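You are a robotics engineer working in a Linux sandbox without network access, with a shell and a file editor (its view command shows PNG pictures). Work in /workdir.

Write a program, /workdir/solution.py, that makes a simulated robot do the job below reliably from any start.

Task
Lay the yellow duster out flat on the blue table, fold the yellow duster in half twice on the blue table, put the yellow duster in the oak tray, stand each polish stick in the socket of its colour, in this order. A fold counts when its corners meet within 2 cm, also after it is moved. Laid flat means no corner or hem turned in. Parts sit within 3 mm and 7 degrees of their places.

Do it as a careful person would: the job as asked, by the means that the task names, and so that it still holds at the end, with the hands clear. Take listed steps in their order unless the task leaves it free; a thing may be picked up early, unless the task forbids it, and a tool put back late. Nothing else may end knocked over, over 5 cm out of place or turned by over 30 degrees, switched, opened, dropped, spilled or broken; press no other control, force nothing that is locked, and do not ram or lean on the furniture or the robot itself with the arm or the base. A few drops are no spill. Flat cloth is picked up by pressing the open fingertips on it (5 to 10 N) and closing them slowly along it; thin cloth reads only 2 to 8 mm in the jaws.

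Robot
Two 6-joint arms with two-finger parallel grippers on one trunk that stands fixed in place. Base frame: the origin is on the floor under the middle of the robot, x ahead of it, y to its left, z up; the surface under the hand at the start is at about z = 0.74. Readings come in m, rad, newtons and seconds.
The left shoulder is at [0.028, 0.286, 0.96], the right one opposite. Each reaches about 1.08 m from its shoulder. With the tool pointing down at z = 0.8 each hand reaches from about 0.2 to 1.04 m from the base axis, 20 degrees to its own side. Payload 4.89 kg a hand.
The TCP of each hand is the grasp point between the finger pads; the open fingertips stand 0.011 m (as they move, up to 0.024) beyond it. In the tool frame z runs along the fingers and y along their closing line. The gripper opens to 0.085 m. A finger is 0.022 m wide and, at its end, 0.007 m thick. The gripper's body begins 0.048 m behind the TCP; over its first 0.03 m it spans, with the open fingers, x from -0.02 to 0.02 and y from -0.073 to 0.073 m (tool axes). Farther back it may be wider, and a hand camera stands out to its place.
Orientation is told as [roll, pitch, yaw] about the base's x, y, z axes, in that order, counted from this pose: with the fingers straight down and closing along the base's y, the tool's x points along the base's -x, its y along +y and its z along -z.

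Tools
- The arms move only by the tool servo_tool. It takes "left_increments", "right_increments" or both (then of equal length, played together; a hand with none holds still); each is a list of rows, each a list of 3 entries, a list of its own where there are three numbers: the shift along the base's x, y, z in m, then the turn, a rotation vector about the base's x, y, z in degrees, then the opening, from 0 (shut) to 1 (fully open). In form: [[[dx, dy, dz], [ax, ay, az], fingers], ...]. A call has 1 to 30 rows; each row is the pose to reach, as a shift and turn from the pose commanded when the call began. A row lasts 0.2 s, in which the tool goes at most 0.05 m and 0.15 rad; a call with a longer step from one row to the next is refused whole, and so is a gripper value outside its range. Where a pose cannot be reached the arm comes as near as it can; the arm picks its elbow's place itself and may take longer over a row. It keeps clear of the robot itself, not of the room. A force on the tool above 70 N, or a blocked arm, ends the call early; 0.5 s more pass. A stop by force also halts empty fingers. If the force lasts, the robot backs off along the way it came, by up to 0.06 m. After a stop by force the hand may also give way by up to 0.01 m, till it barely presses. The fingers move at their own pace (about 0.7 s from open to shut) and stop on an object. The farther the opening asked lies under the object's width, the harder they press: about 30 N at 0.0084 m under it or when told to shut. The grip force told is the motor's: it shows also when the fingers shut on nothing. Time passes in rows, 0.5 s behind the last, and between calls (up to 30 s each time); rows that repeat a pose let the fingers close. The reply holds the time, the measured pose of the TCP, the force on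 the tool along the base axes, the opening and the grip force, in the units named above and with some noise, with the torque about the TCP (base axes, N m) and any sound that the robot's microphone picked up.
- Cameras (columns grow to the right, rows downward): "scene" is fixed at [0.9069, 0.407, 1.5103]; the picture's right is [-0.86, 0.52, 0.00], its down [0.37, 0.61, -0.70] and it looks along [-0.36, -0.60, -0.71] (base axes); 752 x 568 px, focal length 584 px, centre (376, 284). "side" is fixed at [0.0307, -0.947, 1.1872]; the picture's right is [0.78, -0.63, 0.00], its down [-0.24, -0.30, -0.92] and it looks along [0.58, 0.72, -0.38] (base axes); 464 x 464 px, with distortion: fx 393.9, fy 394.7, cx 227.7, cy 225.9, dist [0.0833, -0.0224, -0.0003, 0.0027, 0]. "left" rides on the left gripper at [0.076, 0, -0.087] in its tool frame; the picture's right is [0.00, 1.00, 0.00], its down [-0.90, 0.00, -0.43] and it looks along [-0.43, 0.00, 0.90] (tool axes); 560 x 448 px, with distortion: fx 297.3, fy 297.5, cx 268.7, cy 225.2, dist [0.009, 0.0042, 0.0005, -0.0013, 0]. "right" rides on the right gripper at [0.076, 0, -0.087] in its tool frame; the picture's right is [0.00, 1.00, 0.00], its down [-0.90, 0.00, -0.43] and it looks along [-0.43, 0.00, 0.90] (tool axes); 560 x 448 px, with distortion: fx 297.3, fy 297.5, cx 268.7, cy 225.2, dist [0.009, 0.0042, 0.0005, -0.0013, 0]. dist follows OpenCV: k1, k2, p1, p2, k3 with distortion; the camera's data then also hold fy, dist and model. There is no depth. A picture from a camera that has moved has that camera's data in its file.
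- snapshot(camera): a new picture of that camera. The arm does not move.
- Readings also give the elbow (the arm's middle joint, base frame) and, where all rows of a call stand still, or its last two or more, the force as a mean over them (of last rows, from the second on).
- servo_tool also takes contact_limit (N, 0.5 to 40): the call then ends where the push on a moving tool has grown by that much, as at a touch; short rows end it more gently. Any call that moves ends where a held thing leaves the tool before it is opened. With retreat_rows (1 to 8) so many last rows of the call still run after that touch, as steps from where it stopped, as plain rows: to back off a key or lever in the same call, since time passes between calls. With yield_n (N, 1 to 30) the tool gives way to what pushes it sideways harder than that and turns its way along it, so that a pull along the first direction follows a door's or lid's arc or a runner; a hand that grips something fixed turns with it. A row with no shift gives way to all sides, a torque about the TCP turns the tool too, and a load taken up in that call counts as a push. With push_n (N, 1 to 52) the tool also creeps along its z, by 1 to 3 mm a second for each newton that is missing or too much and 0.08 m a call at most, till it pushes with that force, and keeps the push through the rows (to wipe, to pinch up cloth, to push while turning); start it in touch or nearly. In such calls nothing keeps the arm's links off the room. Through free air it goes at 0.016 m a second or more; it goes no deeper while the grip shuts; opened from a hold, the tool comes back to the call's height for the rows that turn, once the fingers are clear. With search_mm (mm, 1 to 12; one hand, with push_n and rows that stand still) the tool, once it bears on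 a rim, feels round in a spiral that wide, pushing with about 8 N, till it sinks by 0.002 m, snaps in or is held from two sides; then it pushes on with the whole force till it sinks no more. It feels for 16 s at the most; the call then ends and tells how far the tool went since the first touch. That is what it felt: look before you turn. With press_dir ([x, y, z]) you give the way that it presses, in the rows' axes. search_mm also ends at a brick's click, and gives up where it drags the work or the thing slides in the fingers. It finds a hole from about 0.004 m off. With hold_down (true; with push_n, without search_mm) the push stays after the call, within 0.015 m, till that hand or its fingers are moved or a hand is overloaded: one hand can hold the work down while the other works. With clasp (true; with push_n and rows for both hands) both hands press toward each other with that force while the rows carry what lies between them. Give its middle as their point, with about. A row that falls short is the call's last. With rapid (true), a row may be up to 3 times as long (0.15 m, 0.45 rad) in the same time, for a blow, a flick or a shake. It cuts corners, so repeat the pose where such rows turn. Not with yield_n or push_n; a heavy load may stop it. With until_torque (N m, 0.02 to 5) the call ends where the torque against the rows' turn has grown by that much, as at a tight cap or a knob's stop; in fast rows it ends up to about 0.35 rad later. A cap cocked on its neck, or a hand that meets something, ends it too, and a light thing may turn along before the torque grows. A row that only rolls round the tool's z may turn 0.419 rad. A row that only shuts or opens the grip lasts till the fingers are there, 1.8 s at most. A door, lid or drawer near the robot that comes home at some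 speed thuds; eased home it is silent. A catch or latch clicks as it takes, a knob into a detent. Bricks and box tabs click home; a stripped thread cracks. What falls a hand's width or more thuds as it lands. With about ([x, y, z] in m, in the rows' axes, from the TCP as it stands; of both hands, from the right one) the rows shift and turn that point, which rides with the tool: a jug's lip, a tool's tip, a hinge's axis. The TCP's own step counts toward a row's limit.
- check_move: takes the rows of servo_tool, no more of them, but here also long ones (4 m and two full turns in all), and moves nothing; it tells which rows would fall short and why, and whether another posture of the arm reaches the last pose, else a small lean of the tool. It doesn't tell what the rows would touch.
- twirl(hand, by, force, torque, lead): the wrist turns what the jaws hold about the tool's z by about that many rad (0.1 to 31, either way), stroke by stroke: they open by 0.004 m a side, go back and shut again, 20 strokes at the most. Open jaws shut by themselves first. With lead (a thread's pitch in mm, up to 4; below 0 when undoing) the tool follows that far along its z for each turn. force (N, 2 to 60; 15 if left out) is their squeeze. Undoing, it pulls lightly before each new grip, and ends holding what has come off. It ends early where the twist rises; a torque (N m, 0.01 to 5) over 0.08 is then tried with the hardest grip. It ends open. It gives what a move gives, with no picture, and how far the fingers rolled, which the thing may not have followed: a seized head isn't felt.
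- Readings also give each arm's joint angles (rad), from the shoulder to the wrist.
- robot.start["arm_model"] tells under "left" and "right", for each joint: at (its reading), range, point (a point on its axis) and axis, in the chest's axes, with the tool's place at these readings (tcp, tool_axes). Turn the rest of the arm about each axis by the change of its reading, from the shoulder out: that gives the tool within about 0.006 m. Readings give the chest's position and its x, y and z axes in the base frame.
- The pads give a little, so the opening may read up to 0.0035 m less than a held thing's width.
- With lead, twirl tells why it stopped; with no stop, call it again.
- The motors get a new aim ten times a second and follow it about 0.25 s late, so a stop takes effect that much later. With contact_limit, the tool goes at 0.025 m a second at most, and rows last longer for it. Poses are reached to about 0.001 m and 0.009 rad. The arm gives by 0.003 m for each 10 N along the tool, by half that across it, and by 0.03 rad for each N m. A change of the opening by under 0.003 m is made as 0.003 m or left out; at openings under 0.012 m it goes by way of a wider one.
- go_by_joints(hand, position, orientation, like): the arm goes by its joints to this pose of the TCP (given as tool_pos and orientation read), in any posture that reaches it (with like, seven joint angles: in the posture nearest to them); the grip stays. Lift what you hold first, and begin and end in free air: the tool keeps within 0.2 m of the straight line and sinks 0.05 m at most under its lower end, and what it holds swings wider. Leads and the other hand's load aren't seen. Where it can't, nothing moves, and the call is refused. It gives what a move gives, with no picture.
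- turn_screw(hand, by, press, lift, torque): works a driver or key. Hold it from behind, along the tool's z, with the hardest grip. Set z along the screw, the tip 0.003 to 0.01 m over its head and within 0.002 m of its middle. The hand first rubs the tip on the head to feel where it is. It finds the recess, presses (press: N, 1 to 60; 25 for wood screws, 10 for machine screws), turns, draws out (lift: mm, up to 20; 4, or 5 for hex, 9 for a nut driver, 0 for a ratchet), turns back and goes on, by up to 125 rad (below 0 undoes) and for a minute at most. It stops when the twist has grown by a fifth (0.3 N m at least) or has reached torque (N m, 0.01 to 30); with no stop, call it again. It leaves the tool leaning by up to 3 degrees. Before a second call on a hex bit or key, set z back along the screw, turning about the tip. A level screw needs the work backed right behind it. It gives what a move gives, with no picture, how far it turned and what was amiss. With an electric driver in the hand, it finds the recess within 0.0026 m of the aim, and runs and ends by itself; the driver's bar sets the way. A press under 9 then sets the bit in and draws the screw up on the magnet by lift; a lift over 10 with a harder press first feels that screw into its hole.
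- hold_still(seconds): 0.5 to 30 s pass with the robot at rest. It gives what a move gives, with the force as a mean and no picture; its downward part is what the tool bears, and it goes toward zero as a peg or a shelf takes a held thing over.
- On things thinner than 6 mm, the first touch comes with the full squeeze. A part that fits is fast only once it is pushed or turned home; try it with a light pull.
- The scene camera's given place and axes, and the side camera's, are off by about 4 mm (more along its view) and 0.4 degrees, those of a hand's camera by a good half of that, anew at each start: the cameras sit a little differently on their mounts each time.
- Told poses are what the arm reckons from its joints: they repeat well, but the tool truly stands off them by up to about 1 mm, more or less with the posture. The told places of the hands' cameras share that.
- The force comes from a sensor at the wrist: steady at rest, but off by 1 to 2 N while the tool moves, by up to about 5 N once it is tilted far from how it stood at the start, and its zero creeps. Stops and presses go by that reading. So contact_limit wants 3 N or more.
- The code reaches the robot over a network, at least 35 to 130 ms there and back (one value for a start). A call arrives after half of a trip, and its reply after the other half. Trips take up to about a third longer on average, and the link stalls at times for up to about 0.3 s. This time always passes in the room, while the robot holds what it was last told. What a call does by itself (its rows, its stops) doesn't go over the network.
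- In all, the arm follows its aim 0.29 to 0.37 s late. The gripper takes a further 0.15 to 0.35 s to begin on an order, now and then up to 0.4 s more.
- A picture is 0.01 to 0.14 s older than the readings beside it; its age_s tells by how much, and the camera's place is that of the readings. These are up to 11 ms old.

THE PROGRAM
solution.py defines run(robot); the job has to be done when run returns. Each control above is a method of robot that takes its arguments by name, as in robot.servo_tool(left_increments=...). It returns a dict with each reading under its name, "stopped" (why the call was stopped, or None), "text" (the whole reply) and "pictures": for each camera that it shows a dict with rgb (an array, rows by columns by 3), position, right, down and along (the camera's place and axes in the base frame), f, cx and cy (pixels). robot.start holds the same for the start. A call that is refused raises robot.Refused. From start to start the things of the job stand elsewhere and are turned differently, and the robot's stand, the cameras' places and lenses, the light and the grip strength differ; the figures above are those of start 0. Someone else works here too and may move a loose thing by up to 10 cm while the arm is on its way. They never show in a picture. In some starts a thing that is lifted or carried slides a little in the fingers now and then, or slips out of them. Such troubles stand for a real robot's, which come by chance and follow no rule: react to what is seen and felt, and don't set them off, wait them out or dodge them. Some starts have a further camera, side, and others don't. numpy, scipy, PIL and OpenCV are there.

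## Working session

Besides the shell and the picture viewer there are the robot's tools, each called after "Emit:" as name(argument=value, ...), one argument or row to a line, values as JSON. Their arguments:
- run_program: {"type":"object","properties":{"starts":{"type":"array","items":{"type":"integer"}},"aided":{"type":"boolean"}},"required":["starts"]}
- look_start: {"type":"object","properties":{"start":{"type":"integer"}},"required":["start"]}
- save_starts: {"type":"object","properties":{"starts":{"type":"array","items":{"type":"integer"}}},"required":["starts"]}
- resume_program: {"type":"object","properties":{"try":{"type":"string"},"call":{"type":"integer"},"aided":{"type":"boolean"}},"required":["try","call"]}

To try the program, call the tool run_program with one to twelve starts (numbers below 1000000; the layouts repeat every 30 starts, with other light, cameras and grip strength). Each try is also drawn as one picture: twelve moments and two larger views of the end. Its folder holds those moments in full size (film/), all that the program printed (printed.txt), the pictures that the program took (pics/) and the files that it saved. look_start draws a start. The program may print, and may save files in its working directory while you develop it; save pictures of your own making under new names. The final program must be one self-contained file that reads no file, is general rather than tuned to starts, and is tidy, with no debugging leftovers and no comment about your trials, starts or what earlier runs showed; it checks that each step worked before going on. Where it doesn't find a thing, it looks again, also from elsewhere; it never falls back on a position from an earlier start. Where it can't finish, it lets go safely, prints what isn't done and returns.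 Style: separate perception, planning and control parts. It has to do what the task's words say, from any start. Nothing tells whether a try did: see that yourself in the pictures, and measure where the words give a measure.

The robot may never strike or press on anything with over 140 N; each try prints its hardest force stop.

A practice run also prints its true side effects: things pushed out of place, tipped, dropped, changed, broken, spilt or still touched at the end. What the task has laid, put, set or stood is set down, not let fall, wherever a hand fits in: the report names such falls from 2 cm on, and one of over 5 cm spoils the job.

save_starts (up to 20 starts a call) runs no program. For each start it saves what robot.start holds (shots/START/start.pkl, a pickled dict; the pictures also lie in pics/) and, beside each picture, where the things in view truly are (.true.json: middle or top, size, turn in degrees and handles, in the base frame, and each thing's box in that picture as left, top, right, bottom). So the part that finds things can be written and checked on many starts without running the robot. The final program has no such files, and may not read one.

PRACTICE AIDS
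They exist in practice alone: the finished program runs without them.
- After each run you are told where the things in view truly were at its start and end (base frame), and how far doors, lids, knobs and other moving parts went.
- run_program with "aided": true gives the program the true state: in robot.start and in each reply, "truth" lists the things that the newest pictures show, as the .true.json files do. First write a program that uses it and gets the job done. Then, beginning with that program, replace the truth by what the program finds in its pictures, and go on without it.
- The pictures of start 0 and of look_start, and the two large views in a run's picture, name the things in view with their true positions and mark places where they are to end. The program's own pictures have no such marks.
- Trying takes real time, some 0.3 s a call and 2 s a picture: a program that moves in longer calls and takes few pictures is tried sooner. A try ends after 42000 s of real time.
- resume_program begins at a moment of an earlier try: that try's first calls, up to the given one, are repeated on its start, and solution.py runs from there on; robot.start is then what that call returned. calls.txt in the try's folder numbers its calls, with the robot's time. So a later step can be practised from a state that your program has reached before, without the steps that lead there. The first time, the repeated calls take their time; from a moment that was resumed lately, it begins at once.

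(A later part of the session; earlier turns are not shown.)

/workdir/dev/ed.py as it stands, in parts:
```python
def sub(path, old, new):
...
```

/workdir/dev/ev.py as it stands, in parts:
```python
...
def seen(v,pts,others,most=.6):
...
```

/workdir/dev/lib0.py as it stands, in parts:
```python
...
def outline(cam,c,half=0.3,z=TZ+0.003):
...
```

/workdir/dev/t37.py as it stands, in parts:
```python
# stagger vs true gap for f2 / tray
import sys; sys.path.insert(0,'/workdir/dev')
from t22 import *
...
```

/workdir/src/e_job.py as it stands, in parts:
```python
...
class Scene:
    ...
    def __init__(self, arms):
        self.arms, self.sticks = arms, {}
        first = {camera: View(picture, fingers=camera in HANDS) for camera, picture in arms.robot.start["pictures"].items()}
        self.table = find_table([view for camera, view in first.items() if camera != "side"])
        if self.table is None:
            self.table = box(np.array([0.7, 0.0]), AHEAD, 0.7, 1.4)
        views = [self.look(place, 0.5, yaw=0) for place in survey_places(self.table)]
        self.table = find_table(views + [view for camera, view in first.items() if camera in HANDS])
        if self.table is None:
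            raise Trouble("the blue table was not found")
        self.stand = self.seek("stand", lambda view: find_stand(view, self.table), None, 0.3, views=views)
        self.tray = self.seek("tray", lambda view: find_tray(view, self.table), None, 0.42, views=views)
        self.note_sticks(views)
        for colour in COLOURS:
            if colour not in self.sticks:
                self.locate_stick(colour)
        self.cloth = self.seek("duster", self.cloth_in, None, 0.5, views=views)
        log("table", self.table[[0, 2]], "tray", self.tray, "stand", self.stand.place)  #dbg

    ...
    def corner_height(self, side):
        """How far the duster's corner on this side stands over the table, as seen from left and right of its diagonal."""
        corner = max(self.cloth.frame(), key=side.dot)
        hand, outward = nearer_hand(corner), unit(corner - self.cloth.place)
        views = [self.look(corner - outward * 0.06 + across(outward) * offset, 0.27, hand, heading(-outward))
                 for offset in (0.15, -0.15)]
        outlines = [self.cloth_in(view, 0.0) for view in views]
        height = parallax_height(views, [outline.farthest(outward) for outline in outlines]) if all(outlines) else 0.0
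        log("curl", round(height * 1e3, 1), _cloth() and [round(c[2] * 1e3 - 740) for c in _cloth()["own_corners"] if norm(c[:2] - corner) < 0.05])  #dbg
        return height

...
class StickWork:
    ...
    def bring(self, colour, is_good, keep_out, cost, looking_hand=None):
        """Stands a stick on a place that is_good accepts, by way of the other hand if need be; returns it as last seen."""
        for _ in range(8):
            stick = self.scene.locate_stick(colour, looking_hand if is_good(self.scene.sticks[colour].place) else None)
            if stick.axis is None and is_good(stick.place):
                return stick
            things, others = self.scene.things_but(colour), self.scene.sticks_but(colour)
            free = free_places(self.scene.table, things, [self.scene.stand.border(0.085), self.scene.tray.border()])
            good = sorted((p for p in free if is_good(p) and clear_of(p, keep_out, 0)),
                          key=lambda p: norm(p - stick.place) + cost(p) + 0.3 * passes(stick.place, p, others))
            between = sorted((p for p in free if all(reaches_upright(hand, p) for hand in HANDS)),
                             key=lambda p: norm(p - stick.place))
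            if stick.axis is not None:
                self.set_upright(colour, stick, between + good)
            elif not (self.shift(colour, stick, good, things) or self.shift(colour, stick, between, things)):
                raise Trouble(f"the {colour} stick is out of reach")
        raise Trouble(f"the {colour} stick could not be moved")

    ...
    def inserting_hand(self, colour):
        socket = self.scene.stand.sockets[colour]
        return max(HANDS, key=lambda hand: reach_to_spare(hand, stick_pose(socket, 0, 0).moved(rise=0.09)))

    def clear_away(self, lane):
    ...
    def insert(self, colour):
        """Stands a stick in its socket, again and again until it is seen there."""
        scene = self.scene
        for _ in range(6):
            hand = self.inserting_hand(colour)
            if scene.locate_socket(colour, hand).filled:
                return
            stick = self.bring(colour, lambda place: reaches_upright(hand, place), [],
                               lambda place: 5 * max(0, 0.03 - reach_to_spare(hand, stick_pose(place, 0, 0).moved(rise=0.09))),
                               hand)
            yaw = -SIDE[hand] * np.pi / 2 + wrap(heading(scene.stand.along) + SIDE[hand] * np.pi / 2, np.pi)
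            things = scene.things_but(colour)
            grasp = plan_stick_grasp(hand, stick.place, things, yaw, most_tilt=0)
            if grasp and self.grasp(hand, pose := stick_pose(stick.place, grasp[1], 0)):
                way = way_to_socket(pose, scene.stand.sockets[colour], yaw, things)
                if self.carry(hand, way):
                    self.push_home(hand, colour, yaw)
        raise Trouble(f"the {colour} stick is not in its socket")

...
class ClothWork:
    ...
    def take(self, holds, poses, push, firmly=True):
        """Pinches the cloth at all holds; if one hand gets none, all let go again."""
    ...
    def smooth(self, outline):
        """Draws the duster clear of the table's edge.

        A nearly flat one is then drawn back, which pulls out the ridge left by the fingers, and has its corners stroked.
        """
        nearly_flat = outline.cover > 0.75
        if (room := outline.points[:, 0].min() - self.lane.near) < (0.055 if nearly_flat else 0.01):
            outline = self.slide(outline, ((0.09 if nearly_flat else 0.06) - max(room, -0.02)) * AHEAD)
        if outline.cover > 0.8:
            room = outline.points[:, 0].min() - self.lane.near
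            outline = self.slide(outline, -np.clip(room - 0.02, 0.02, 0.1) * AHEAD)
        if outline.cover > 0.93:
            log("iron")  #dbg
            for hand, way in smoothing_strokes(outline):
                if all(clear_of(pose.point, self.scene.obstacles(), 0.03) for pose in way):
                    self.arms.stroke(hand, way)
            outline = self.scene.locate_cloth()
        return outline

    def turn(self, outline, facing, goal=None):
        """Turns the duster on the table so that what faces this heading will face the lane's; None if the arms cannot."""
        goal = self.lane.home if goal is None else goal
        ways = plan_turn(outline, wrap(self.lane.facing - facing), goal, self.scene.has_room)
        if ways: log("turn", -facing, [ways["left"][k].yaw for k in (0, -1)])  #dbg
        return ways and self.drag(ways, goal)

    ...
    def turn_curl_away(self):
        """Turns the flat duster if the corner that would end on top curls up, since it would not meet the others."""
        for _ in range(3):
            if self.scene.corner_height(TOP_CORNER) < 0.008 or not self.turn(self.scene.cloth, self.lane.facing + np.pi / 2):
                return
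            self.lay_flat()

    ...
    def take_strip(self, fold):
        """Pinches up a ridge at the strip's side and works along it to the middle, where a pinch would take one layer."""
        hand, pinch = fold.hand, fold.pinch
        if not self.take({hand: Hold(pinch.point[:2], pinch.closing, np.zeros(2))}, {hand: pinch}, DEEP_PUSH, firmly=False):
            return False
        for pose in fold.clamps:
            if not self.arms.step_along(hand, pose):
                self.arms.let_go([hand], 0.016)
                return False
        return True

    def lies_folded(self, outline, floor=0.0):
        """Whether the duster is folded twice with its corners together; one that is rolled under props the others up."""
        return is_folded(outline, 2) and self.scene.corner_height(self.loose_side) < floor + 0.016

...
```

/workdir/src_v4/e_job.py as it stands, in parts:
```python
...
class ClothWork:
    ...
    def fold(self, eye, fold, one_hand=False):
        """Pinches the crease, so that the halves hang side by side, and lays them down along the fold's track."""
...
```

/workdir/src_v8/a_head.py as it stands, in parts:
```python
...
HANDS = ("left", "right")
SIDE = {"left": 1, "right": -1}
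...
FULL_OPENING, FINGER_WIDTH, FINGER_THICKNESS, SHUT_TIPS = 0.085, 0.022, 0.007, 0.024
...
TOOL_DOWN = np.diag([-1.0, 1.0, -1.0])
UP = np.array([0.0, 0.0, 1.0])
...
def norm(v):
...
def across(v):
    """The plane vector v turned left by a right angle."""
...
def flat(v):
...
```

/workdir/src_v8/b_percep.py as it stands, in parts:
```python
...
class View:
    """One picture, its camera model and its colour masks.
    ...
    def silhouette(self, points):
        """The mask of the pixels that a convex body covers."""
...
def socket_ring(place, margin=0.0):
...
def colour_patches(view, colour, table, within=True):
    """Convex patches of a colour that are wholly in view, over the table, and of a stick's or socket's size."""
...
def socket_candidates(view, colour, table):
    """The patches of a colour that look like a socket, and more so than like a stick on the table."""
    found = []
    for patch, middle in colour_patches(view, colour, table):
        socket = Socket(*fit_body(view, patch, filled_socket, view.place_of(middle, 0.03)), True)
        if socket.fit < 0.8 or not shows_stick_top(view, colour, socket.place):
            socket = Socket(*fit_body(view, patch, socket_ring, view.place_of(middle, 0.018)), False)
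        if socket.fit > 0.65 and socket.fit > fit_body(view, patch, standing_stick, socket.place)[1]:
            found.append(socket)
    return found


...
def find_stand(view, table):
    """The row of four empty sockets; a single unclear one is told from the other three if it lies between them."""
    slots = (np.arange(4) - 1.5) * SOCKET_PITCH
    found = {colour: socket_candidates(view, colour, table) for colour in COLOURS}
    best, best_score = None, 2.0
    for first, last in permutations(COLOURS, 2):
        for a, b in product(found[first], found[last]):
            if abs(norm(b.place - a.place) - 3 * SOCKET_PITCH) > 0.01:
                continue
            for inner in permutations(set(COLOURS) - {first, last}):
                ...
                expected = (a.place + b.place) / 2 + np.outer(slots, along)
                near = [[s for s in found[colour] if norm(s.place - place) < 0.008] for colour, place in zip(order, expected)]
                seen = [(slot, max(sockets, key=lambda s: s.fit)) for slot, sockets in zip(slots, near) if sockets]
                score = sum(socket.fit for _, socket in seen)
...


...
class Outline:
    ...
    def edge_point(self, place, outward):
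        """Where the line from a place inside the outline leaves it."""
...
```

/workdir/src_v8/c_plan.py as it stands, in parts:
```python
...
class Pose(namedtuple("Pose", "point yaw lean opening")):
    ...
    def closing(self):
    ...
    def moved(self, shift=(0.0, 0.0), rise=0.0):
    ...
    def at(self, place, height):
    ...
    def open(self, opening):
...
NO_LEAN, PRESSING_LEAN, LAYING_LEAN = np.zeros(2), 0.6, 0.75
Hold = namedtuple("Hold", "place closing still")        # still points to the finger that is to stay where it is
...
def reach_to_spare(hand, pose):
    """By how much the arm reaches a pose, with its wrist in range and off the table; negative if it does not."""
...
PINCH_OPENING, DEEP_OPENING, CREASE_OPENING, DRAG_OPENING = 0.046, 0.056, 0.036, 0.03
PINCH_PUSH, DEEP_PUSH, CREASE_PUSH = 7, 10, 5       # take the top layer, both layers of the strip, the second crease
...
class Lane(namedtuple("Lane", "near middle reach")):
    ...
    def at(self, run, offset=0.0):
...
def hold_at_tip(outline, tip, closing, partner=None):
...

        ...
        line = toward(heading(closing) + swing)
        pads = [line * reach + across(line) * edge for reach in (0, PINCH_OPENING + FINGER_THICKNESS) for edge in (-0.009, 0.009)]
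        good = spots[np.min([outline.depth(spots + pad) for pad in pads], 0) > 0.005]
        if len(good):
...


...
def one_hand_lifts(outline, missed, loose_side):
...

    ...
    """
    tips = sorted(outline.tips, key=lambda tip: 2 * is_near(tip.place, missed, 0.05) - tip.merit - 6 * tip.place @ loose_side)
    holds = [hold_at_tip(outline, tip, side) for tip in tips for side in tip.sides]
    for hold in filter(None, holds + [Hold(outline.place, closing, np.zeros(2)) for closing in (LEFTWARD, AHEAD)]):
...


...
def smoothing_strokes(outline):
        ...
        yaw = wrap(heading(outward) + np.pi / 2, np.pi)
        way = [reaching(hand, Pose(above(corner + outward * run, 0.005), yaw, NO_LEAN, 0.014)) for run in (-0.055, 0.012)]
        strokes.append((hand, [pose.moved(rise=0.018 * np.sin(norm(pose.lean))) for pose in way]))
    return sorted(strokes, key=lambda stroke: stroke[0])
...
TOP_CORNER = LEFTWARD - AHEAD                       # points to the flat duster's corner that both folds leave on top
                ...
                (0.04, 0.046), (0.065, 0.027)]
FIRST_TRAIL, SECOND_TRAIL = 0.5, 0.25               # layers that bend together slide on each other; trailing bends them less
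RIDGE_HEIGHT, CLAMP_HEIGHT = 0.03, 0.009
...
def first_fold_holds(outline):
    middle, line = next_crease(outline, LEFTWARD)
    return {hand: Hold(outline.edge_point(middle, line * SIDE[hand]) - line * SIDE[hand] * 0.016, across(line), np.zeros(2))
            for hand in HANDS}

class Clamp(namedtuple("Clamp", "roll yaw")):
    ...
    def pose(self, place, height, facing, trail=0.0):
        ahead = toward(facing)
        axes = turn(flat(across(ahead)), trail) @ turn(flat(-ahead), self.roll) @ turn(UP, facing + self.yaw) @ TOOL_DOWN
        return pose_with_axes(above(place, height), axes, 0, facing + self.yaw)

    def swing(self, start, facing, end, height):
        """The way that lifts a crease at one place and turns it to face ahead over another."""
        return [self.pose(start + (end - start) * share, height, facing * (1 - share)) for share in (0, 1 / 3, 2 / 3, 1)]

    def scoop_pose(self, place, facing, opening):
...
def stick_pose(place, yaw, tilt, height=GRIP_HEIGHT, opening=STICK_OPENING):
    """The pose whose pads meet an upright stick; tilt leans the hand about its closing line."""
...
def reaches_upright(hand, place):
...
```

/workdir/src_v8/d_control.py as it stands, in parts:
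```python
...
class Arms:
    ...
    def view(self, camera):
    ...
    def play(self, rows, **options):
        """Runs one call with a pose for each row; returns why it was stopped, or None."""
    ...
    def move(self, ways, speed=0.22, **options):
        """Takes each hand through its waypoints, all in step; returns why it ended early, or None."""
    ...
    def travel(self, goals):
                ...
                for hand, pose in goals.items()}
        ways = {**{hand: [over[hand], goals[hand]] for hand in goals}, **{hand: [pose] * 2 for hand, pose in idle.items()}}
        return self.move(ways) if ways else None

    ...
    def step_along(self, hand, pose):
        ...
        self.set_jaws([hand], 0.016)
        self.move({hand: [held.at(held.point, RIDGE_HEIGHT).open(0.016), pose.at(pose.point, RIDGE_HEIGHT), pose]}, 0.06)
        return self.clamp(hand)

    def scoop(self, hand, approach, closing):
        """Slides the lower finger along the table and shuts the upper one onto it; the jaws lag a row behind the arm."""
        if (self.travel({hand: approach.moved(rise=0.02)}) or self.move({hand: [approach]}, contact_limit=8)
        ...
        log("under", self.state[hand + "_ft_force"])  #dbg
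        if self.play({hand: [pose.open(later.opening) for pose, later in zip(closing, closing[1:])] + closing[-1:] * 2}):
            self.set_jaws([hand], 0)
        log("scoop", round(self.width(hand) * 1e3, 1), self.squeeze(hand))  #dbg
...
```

```bash
cd /workdir && cat dev/ed.py && cat > /tmp/e1.py <<'EOF'
import sys; sys.path.insert(0,'/workdir/dev')
from ed import *
sub(P,'''near = [[s for s in found[colour] if norm(s.place - place) < 0.008] for colour, place in zip(order, expected)]''',
'''near = [[s for s in found[colour] if norm(s.place - place) < 0.008]
                        for colour, place in zip(order, expected)]''')
sub(P,'''    found = []
    for patch, middle in colour_patches(view, colour, table, ~view.silhouette(socket_ring(stand.sockets[colour], 0.004))):''',
'''    found, off_socket = [], ~view.silhouette(socket_ring(stand.sockets[colour], 0.004))
    for patch, middle in colour_patches(view, colour, table, off_socket):''')
sub(C,'''pads = [line * reach + across(line) * edge for reach in (0, PINCH_OPENING + FINGER_THICKNESS) for edge in (-0.009, 0.009)]''',
'''pads = [line * reach + across(line) * edge
                for reach in (0, PINCH_OPENING + FINGER_THICKNESS) for edge in (-0.009, 0.009)]''')
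sub(C,'''tips = sorted(outline.tips, key=lambda tip: 2 * is_near''','''tips = sorted(outline.tips,
                  key=lambda tip: 2 * is_near''')
sub(C,'''yaw, NO_LEAN, 0.014)) for run in (-0.055, 0.012)]''','''yaw, NO_LEAN, 0.014))
               for run in (-0.055, 0.012)]''')
sub(C,'''FIRST_TRAIL, SECOND_TRAIL = 0.5, 0.25               # layers that bend together slide on each other; trailing bends them less''',
'''FIRST_TRAIL, SECOND_TRAIL = 0.5, 0.25               # bent layers slide on each other; a trailing tool bends them less''')
sub(C,'''    return {hand: Hold(outline.edge_point(middle, line * SIDE[hand]) - line * SIDE[hand] * 0.016, across(line), np.zeros(2))
            for hand in HANDS}''','''    return {hand: Hold(outline.edge_point(middle, line * side) - line * side * 0.016, across(line), np.zeros(2))
            for hand, side in SIDE.items()}''')
sub(C,'''        axes = turn(flat(across(ahead)), trail) @ turn(flat(-ahead), self.roll) @ turn(UP, facing + self.yaw) @ TOOL_DOWN
''','''        tilt = turn(flat(across(ahead)), trail) @ turn(flat(-ahead), self.roll)
        axes = tilt @ turn(UP, facing + self.yaw) @ TOOL_DOWN
''')
sub(C,'''facing * (1 - share)) for share in (0, 1 / 3, 2 / 3, 1)]''','''facing * (1 - share))
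                for share in (0, 1 / 3, 2 / 3, 1)]''')
sub(D,'''        ways = {**{hand: [over[hand], goals[hand]] for hand in goals}, **{hand: [pose] * 2 for hand, pose in idle.items()}}
''','''        ways = {hand: [over[hand], goals[hand]] for hand in goals}
        ways.update({hand: [pose] * 2 for hand, pose in idle.items()})
''')
sub(D,'''        self.move({hand: [held.at(held.point, RIDGE_HEIGHT).open(0.016), pose.at(pose.point, RIDGE_HEIGHT), pose]}, 0.06)
''','''        way = [held.at(held.point, RIDGE_HEIGHT).open(0.016), pose.at(pose.point, RIDGE_HEIGHT), pose]
        self.move({hand: way}, 0.06)
''')
sub(D,'''"""Slides the lower finger along the table and shuts the upper one onto it; the jaws lag a row behind the arm."""''',
'''"""Slides the lower finger along the table and shuts the upper one onto it; the jaws lag by a row."""''')
sub(D,'''        if self.play({hand: [pose.open(later.opening) for pose, later in zip(closing, closing[1:])] + closing[-1:] * 2}):
''','''        rows = [pose.open(later.opening) for pose, later in zip(closing, closing[1:])]
        if self.play({hand: rows + closing[-1:] * 2}):
''')
sub(J,'''        first = {camera: View(picture, fingers=camera in HANDS) for camera, picture in arms.robot.start["pictures"].items()}''',
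'''        first = {camera: View(picture, fingers=camera in HANDS)
                 for camera, picture in arms.robot.start["pictures"].items()}''')
sub(J,'''"""How far the duster's corner on this side stands over the table, as seen from left and right of its diagonal."""''',
'''"""How far the duster's corner on this side stands over the table, seen from both sides of its diagonal."""''')
sub(J,'''"""Stands a stick on a place that is_good accepts, by way of the other hand if need be; returns it as last seen."""''',
'''"""Stands a stick on a place that is_good accepts, with both hands in turn if need be; returns it as seen."""''')
sub(J,'''            stick = self.bring(colour, lambda place: reaches_upright(hand, place), [],
                               lambda place: 5 * max(0, 0.03 - reach_to_spare(hand, stick_pose(place, 0, 0).moved(rise=0.09))),
                               hand)
''','''            stick = self.bring(colour, lambda place: reaches_upright(hand, place), [],
                               lambda place: 5 * max(0, 0.03 - spare_over(hand, place)), hand)
''')
sub(J,'''        socket = self.scene.stand.sockets[colour]
        return max(HANDS, key=lambda hand: reach_to_spare(hand, stick_pose(socket, 0, 0).moved(rise=0.09)))
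''','''        return max(HANDS, key=lambda hand: spare_over(hand, self.scene.stand.sockets[colour]))
''')
sub(J,'''A nearly flat one is then drawn back, which pulls out the ridge left by the fingers, and has its corners stroked.''',
'''A nearly flat one is then drawn back, which pulls out the fingers' ridge, and has its corners stroked.''')
sub(J,'''"""Turns the duster on the table so that what faces this heading will face the lane's; None if the arms cannot."""''',
'''"""Turns the duster so that what faces this heading will face the lane's; None if the arms cannot."""''')
sub(J,'''            if self.scene.corner_height(TOP_CORNER) < 0.008 or not self.turn(self.scene.cloth, self.lane.facing + np.pi / 2):
                return
''','''            curls = self.scene.corner_height(TOP_CORNER) >= 0.008
            if not (curls and self.turn(self.scene.cloth, self.lane.facing + np.pi / 2)):
                return
''')
sub(J,'''"""Pinches up a ridge at the strip's side and works along it to the middle, where a pinch would take one layer."""
        hand, pinch = fold.hand, fold.pinch
        if not self.take({hand: Hold(pinch.point[:2], pinch.closing, np.zeros(2))}, {hand: pinch}, DEEP_PUSH, firmly=False):''',
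'''"""Pinches up a ridge at the strip's side and follows it to the middle, where a pinch would take one layer."""
        hand, hold = fold.hand, Hold(fold.pinch.point[:2], fold.pinch.closing, np.zeros(2))
        if not self.take({hand: hold}, {hand: fold.pinch}, DEEP_PUSH, firmly=False):''')
sub(J,'''"""Whether the duster is folded twice with its corners together; one that is rolled under props the others up."""''',
'''"""Whether the duster is folded twice with its corners together; one rolled under props the others up."""''')
EOF
python3 /tmp/e1.py; grep -n "def reaches_upright" -A6 src/c_plan.py; grep -n "def withdraw" -A22 src/d_control.py
```

```text
def sub(path, old, new):
    s = open(path).read(); assert s.count(old) == 1, (path, old[:60], s.count(old)); open(path, 'w').write(s.replace(old, new))
def between(path, a, b, new):
    s = open(path).read(); i = s.index(a); j = s.index(b, i) if b else len(s); open(path, 'w').write(s[:i] + new + s[j:])
H, P, C, D, J, Z = ('/workdir/src/' + f + '.py' for f in ('a_head', 'b_percep', 'c_plan', 'd_control', 'e_job', 'z_dev'))
594:def reaches_upright(hand, place):
595-    return reach_to_spare(hand, stick_pose(place, 0, 0).moved(rise=0.09)) > 0
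596-
597-
598-def passes(start, end, things):
599-    return len(things) > 0 and gap_to_segment(things, start, end).min() < 0.05
600-
226:    def withdraw(self):
227-        """Sets down whatever is still held and takes both hands to rest."""
228-        if shut := [hand for hand in HANDS if self.opening[hand] == 0]:
229-            self.move({hand: [self.pose(hand).at(self.pose(hand).point, 0.005)] for hand in shut}, contact_limit=4)
230-            self.let_go(shut, STICK_OPENING)
231-        self.travel({})
232-
```

```bash
cd /workdir && cat > /tmp/e2.py <<'EOF'
import sys; sys.path.insert(0,'/workdir/dev')
from ed import *
sub(C,'''def reaches_upright(hand, place):
    return reach_to_spare(hand, stick_pose(place, 0, 0).moved(rise=0.09)) > 0
''','''def spare_over(hand, place):
    """The reach that is left when the hand carries an upright stick over a place."""
    return reach_to_spare(hand, stick_pose(place, 0, 0).moved(rise=0.09))


def reaches_upright(hand, place):
    return spare_over(hand, place) > 0
''')
EOF
python3 /tmp/e2.py; python3 dev/build.py final; awk 'length>120{print FNR": "$0}' solution.py; python3 -m pyflakes solution.py 2>&1 | head; cat src/d_control.py
```

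```text
2008 lines
python3.13: No module named pyflakes

# ---------------------------------------------------------------------------------------------
# Control
# ---------------------------------------------------------------------------------------------

ROW_TIME, ROW_SHIFT, ROW_TURN, ROWS_PER_CALL = 0.2, 0.044, 0.135, 30
TRAVEL_HEIGHT = 0.11


def closing_steps(opening):
    """Openings row by row; the last 14 mm are one step, since the jaws take small ones there by way of a wider one."""
    return list(np.arange(opening - 0.006, 0.0135, -0.006)) + [0, 0]


class Arms:
    """Moves both arms through poses and reads their sensors and cameras."""

    def __init__(self, robot):
        self.robot, self.state = robot, robot.start
        self.opening = {hand: min(self.width(hand), FULL_OPENING) for hand in HANDS}
        self.camera_offset = {hand: np.zeros(2) for hand in HANDS}

    def width(self, hand):
        return self.state[hand + "_grip_width"]

    def squeeze(self, hand):
        return self.state[hand + "_finger_force"]

    def pose(self, hand):
        axes = Rotation.from_euler("xyz", self.state[hand + "_orientation"]).as_matrix() @ TOOL_DOWN
        pose = pose_with_axes(self.state[hand + "_tool_pos"] + SHUT_TIPS * axes[:, 2], axes, self.opening[hand], 0)
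        return pose_with_axes(pose.point, axes, pose.opening, shoulder_pan(hand, pose))

    def view(self, camera):
        picture = self.robot.snapshot(camera=camera)["pictures"][camera]
        return View(picture, self.camera_offset.get(camera, (0, 0)), camera in HANDS)

    def increments(self, rows):
        """The rows of poses as the robot takes them."""
        arguments = {}
        for hand, poses in rows.items():
            now = self.pose(hand)
            arguments[hand + "_increments"] = [
                [(pose.tcp - now.tcp).tolist(),
                 Rotation.from_matrix(pose.axes @ now.axes.T).as_rotvec(degrees=True).tolist(),
                 float(np.clip(pose.opening / FULL_OPENING, 0, 1))] for pose in poses]
        return arguments

    def play(self, rows, **options):
        """Runs one call with a pose for each row; returns why it was stopped, or None."""
        self.state = self.robot.servo_tool(**self.increments(rows), **options)
        self.opening.update({hand: poses[-1].opening for hand, poses in rows.items()})
        if self.state["stopped"] and "as was asked" not in self.state["stopped"]: log("STOP", self.state["stopped"].split(";")[0][11:90])  #dbg
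        return self.state["stopped"]

    def next_rows(self, ways, speed):
        """One call's rows from the present poses along the ways, and how many waypoints they pass."""
        rows, passed, turned = {hand: [] for hand in ways}, 0, 0.0
        last = {hand: self.pose(hand) for hand in ways}
        for goals in zip(*ways.values()):
            goals = dict(zip(ways, goals))
            shift = max(norm(goals[hand].point - last[hand].point) for hand in ways)
            angle = max(np.hypot(goals[hand].yaw - last[hand].yaw, norm(goals[hand].lean - last[hand].lean))
                        for hand in ways)
            count = int(max(shift / min(ROW_SHIFT, speed * ROW_TIME), angle / ROW_TURN)) + 1
            for k in range(1, count + 1):
                turned += angle / count
                if turned > 2.9 or len(next(iter(rows.values()))) == ROWS_PER_CALL:
                    return rows, passed
                for hand in ways:
                    rows[hand].append(last[hand].blend(goals[hand], k / count))
            last, passed = goals, passed + 1
        return rows, passed

    def move(self, ways, speed=0.22, **options):
        """Takes each hand through its waypoints, all in step; returns why it ended early, or None."""
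        while next(iter(ways.values())):
            rows, passed = self.next_rows(ways, speed)
            if stopped := self.play(rows, **options):
                return stopped
            ends = {hand: poses[-1] for hand, poses in rows.items()}
            if not self.stands_at(ends):
                log("SHORT", [(h, self.pose(h).point, rows[h][-1].point) for h in ways])  #dbg
                self.play(self.next_rows({hand: [pose] for hand, pose in ends.items()}, speed / 2)[0], **options)
                if not self.stands_at(ends):
                    return "fell short"
            ways = {hand: way[passed:] for hand, way in ways.items()}
        return None

    def stands_at(self, poses):
        return all(norm(self.pose(hand).point - pose.point) < 0.015 for hand, pose in poses.items())

    def rise(self, hands):
        """Lifts low hands straight up."""
        poses = {hand: self.pose(hand) for hand in hands}
        ways = {hand: [reaching(hand, pose.at(pose.point, TRAVEL_HEIGHT))] for hand, pose in poses.items()
                if pose.height < TRAVEL_HEIGHT - 0.02}
        if ways:
            self.move(ways)

    def travel(self, goals):
        """Brings empty hands to their goals over everything on the table; a hand without a goal goes to rest."""
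        idle = {hand: rest_pose(hand) for hand in HANDS
                if hand not in goals and norm(self.pose(hand).point - rest_pose(hand).point) > 0.05}
        self.rise(HANDS)
        if idle and goals and norm(self.pose("left").point - self.pose("right").point) < 0.4:
            self.move({hand: [self.pose(hand).blend(pose, 0.6)] for hand, pose in idle.items()})
        over = {hand: reaching(hand, pose.at(pose.point, max(pose.height, TRAVEL_HEIGHT)))
                for hand, pose in goals.items()}
        ways = {hand: [over[hand], goals[hand]] for hand in goals}
        ways.update({hand: [pose] * 2 for hand, pose in idle.items()})
        return self.move(ways) if ways else None

    def set_jaws(self, hands, opening):
        return self.play({hand: [self.pose(hand).open(opening)] for hand in hands})

    def touch_down(self, poses):
        """Sets open fingertips down on the cloth; False if they cannot get there."""
        if self.travel({hand: pose.moved(rise=0.035) for hand, pose in poses.items()}):
            return False
        low = {hand: [pose.moved(rise=0.003 + 0.011 * np.sin(norm(pose.lean)) - tip_retreat(pose.opening))]
               for hand, pose in poses.items()}
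        self.move(low, contact_limit=6)
        return all(self.pose(hand).height < 0.025 for hand in poses)

    def pinch(self, holds, push, firmly=True):
        """Presses the fingertips on the cloth and shuts them slowly along it; returns the hands that got some.

        Jaws that stall ease off and shut again, unless the hold need not be firm: that may let layers escape.
        """
        for _ in range(3):
            wide = min(self.opening[hand] or self.width(hand) for hand in holds)
            openings = [wide] * 8 + closing_steps(wide)
            if not self.play({hand: [self.pose(hand).moved(hold.still * (wide - w) / 2).open(w) for w in openings]
                              for hand, hold in holds.items()}, push_n=push):
                break
        log("pinch", [(h, round(self.width(h) * 1e3, 1), self.squeeze(h)) for h in holds])  #dbg
        for hand in holds:
            for _ in range(4 * firmly):
                if self.squeeze(hand) < 15 and self.holds_cloth(hand):
                    self.play({hand: [self.pose(hand).open(w) for w in (self.width(hand) + 0.0035, 0, 0)]}, push_n=push)
                    log("again", hand, round(self.width(hand) * 1e3, 1), self.squeeze(hand))  #dbg
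        return [hand for hand in holds if self.holds_cloth(hand) and self.squeeze(hand) > (9 if firmly else 2)]

    def clamp(self, hand):
        """Shuts the fingers slowly on cloth that stands between them; False unless they get all four layers."""
        for _ in range(3):
            if not self.play({hand: [self.pose(hand).open(w) for w in closing_steps(self.width(hand))]}):
                break
        log("clamp", round(self.width(hand) * 1e3, 1), self.squeeze(hand))  #dbg
        return self.holds_four_layers(hand)

    def step_along(self, hand, pose):
        """Lets go of a standing ridge, passes over it and shuts on it again at a pose."""
        held = self.pose(hand)
        self.move({hand: [held.at(held.point, CLAMP_HEIGHT - 0.003)]})
        self.set_jaws([hand], 0.016)
        way = [held.at(held.point, RIDGE_HEIGHT).open(0.016), pose.at(pose.point, RIDGE_HEIGHT), pose]
        self.move({hand: way}, 0.06)
        return self.clamp(hand)

    def scoop(self, hand, approach, closing):
        """Slides the lower finger along the table and shuts the upper one onto it; the jaws lag by a row."""
        if (self.travel({hand: approach.moved(rise=0.02)}) or self.move({hand: [approach]}, contact_limit=8)
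                and self.pose(hand).point[2] > approach.point[2] + 0.003):
            return False
        self.move({hand: closing[:1]}, 0.03)
        log("under", self.state[hand + "_ft_force"])  #dbg
        rows = [pose.open(later.opening) for pose, later in zip(closing, closing[1:])]
        if self.play({hand: rows + closing[-1:] * 2}):
            self.set_jaws([hand], 0)
        log("scoop", round(self.width(hand) * 1e3, 1), self.squeeze(hand))  #dbg
        return self.holds_four_layers(hand)

    def drag(self, ways):
        """Slides the cloth over the table under lightly pressing fingertips."""
        if self.touch_down({hand: way[0] for hand, way in ways.items()}):
            self.move({hand: [pose.at(pose.point, self.pose(hand).height) for pose in way[:1] * 4 + way]
                       for hand, way in ways.items()}, 0.075, push_n=3)
        self.rise(ways)

    def stroke(self, hand, way):
        """Goes down to the start of a low way and along it."""
        if not self.travel({hand: way[0].moved(rise=0.03)}) and not self.move({hand: way[:1]}, contact_limit=4):
            self.move({hand: way[1:]}, 0.05)

    def draw_taut(self, ways):
        """Moves the hands apart along their ways until the cloth between them pulls."""
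        for _ in range(3):
            stopped = self.move(ways, contact_limit=3.5)
            if not stopped or self.state["right_ft_force"][1] - self.state["left_ft_force"][1] > 2.5:
                return

    def holds_cloth(self, hand):
        return self.opening[hand] == 0 and self.width(hand) > 0.0009

    def holds_four_layers(self, hand):
        return self.opening[hand] == 0 and self.width(hand) > 0.0029

    def holds_stick(self, hand):
        return self.opening[hand] == 0 and abs(self.width(hand) - 2 * STICK_RADIUS) < 0.007

    def carry_cloth(self, ways, speed):
        """Follows the ways to their end even if a hand loses its hold, so that the cloth is laid and not dropped."""
        for _ in range(3):
            if not self.move(ways, speed):
                break
            hand, way = next(iter(ways.items()))
            here = self.pose(hand).point
            gaps = [gap_to_segment(here, a.point, b.point) for a, b in zip(way, way[1:])]
            passed = int(np.argmin(gaps)) + 1 if gaps and min(gaps) < 0.02 else 0
            ways = {hand: way[passed:] for hand, way in ways.items()}
        return all(self.holds_cloth(hand) for hand in ways)

    def let_go(self, hands, opening=0.03):
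        self.set_jaws(hands, opening)
        self.rise(hands)

    def slip_off(self, hands):
        """Opens leaning hands a little and draws them back along their fingers."""
        self.set_jaws(hands, 0.02)
        poses = {hand: self.pose(hand) for hand in hands}
        self.move({hand: [reaching(hand, pose._replace(point=pose.point - 0.035 * pose.axes[:, 2]))]
                   for hand, pose in poses.items()}, 0.06)

    def withdraw(self):
        """Sets down whatever is still held and takes both hands to rest."""
        if shut := [hand for hand in HANDS if self.opening[hand] == 0]:
            self.move({hand: [self.pose(hand).at(self.pose(hand).point, 0.005)] for hand in shut}, contact_limit=4)
            self.let_go(shut, STICK_OPENING)
        self.travel({})
```

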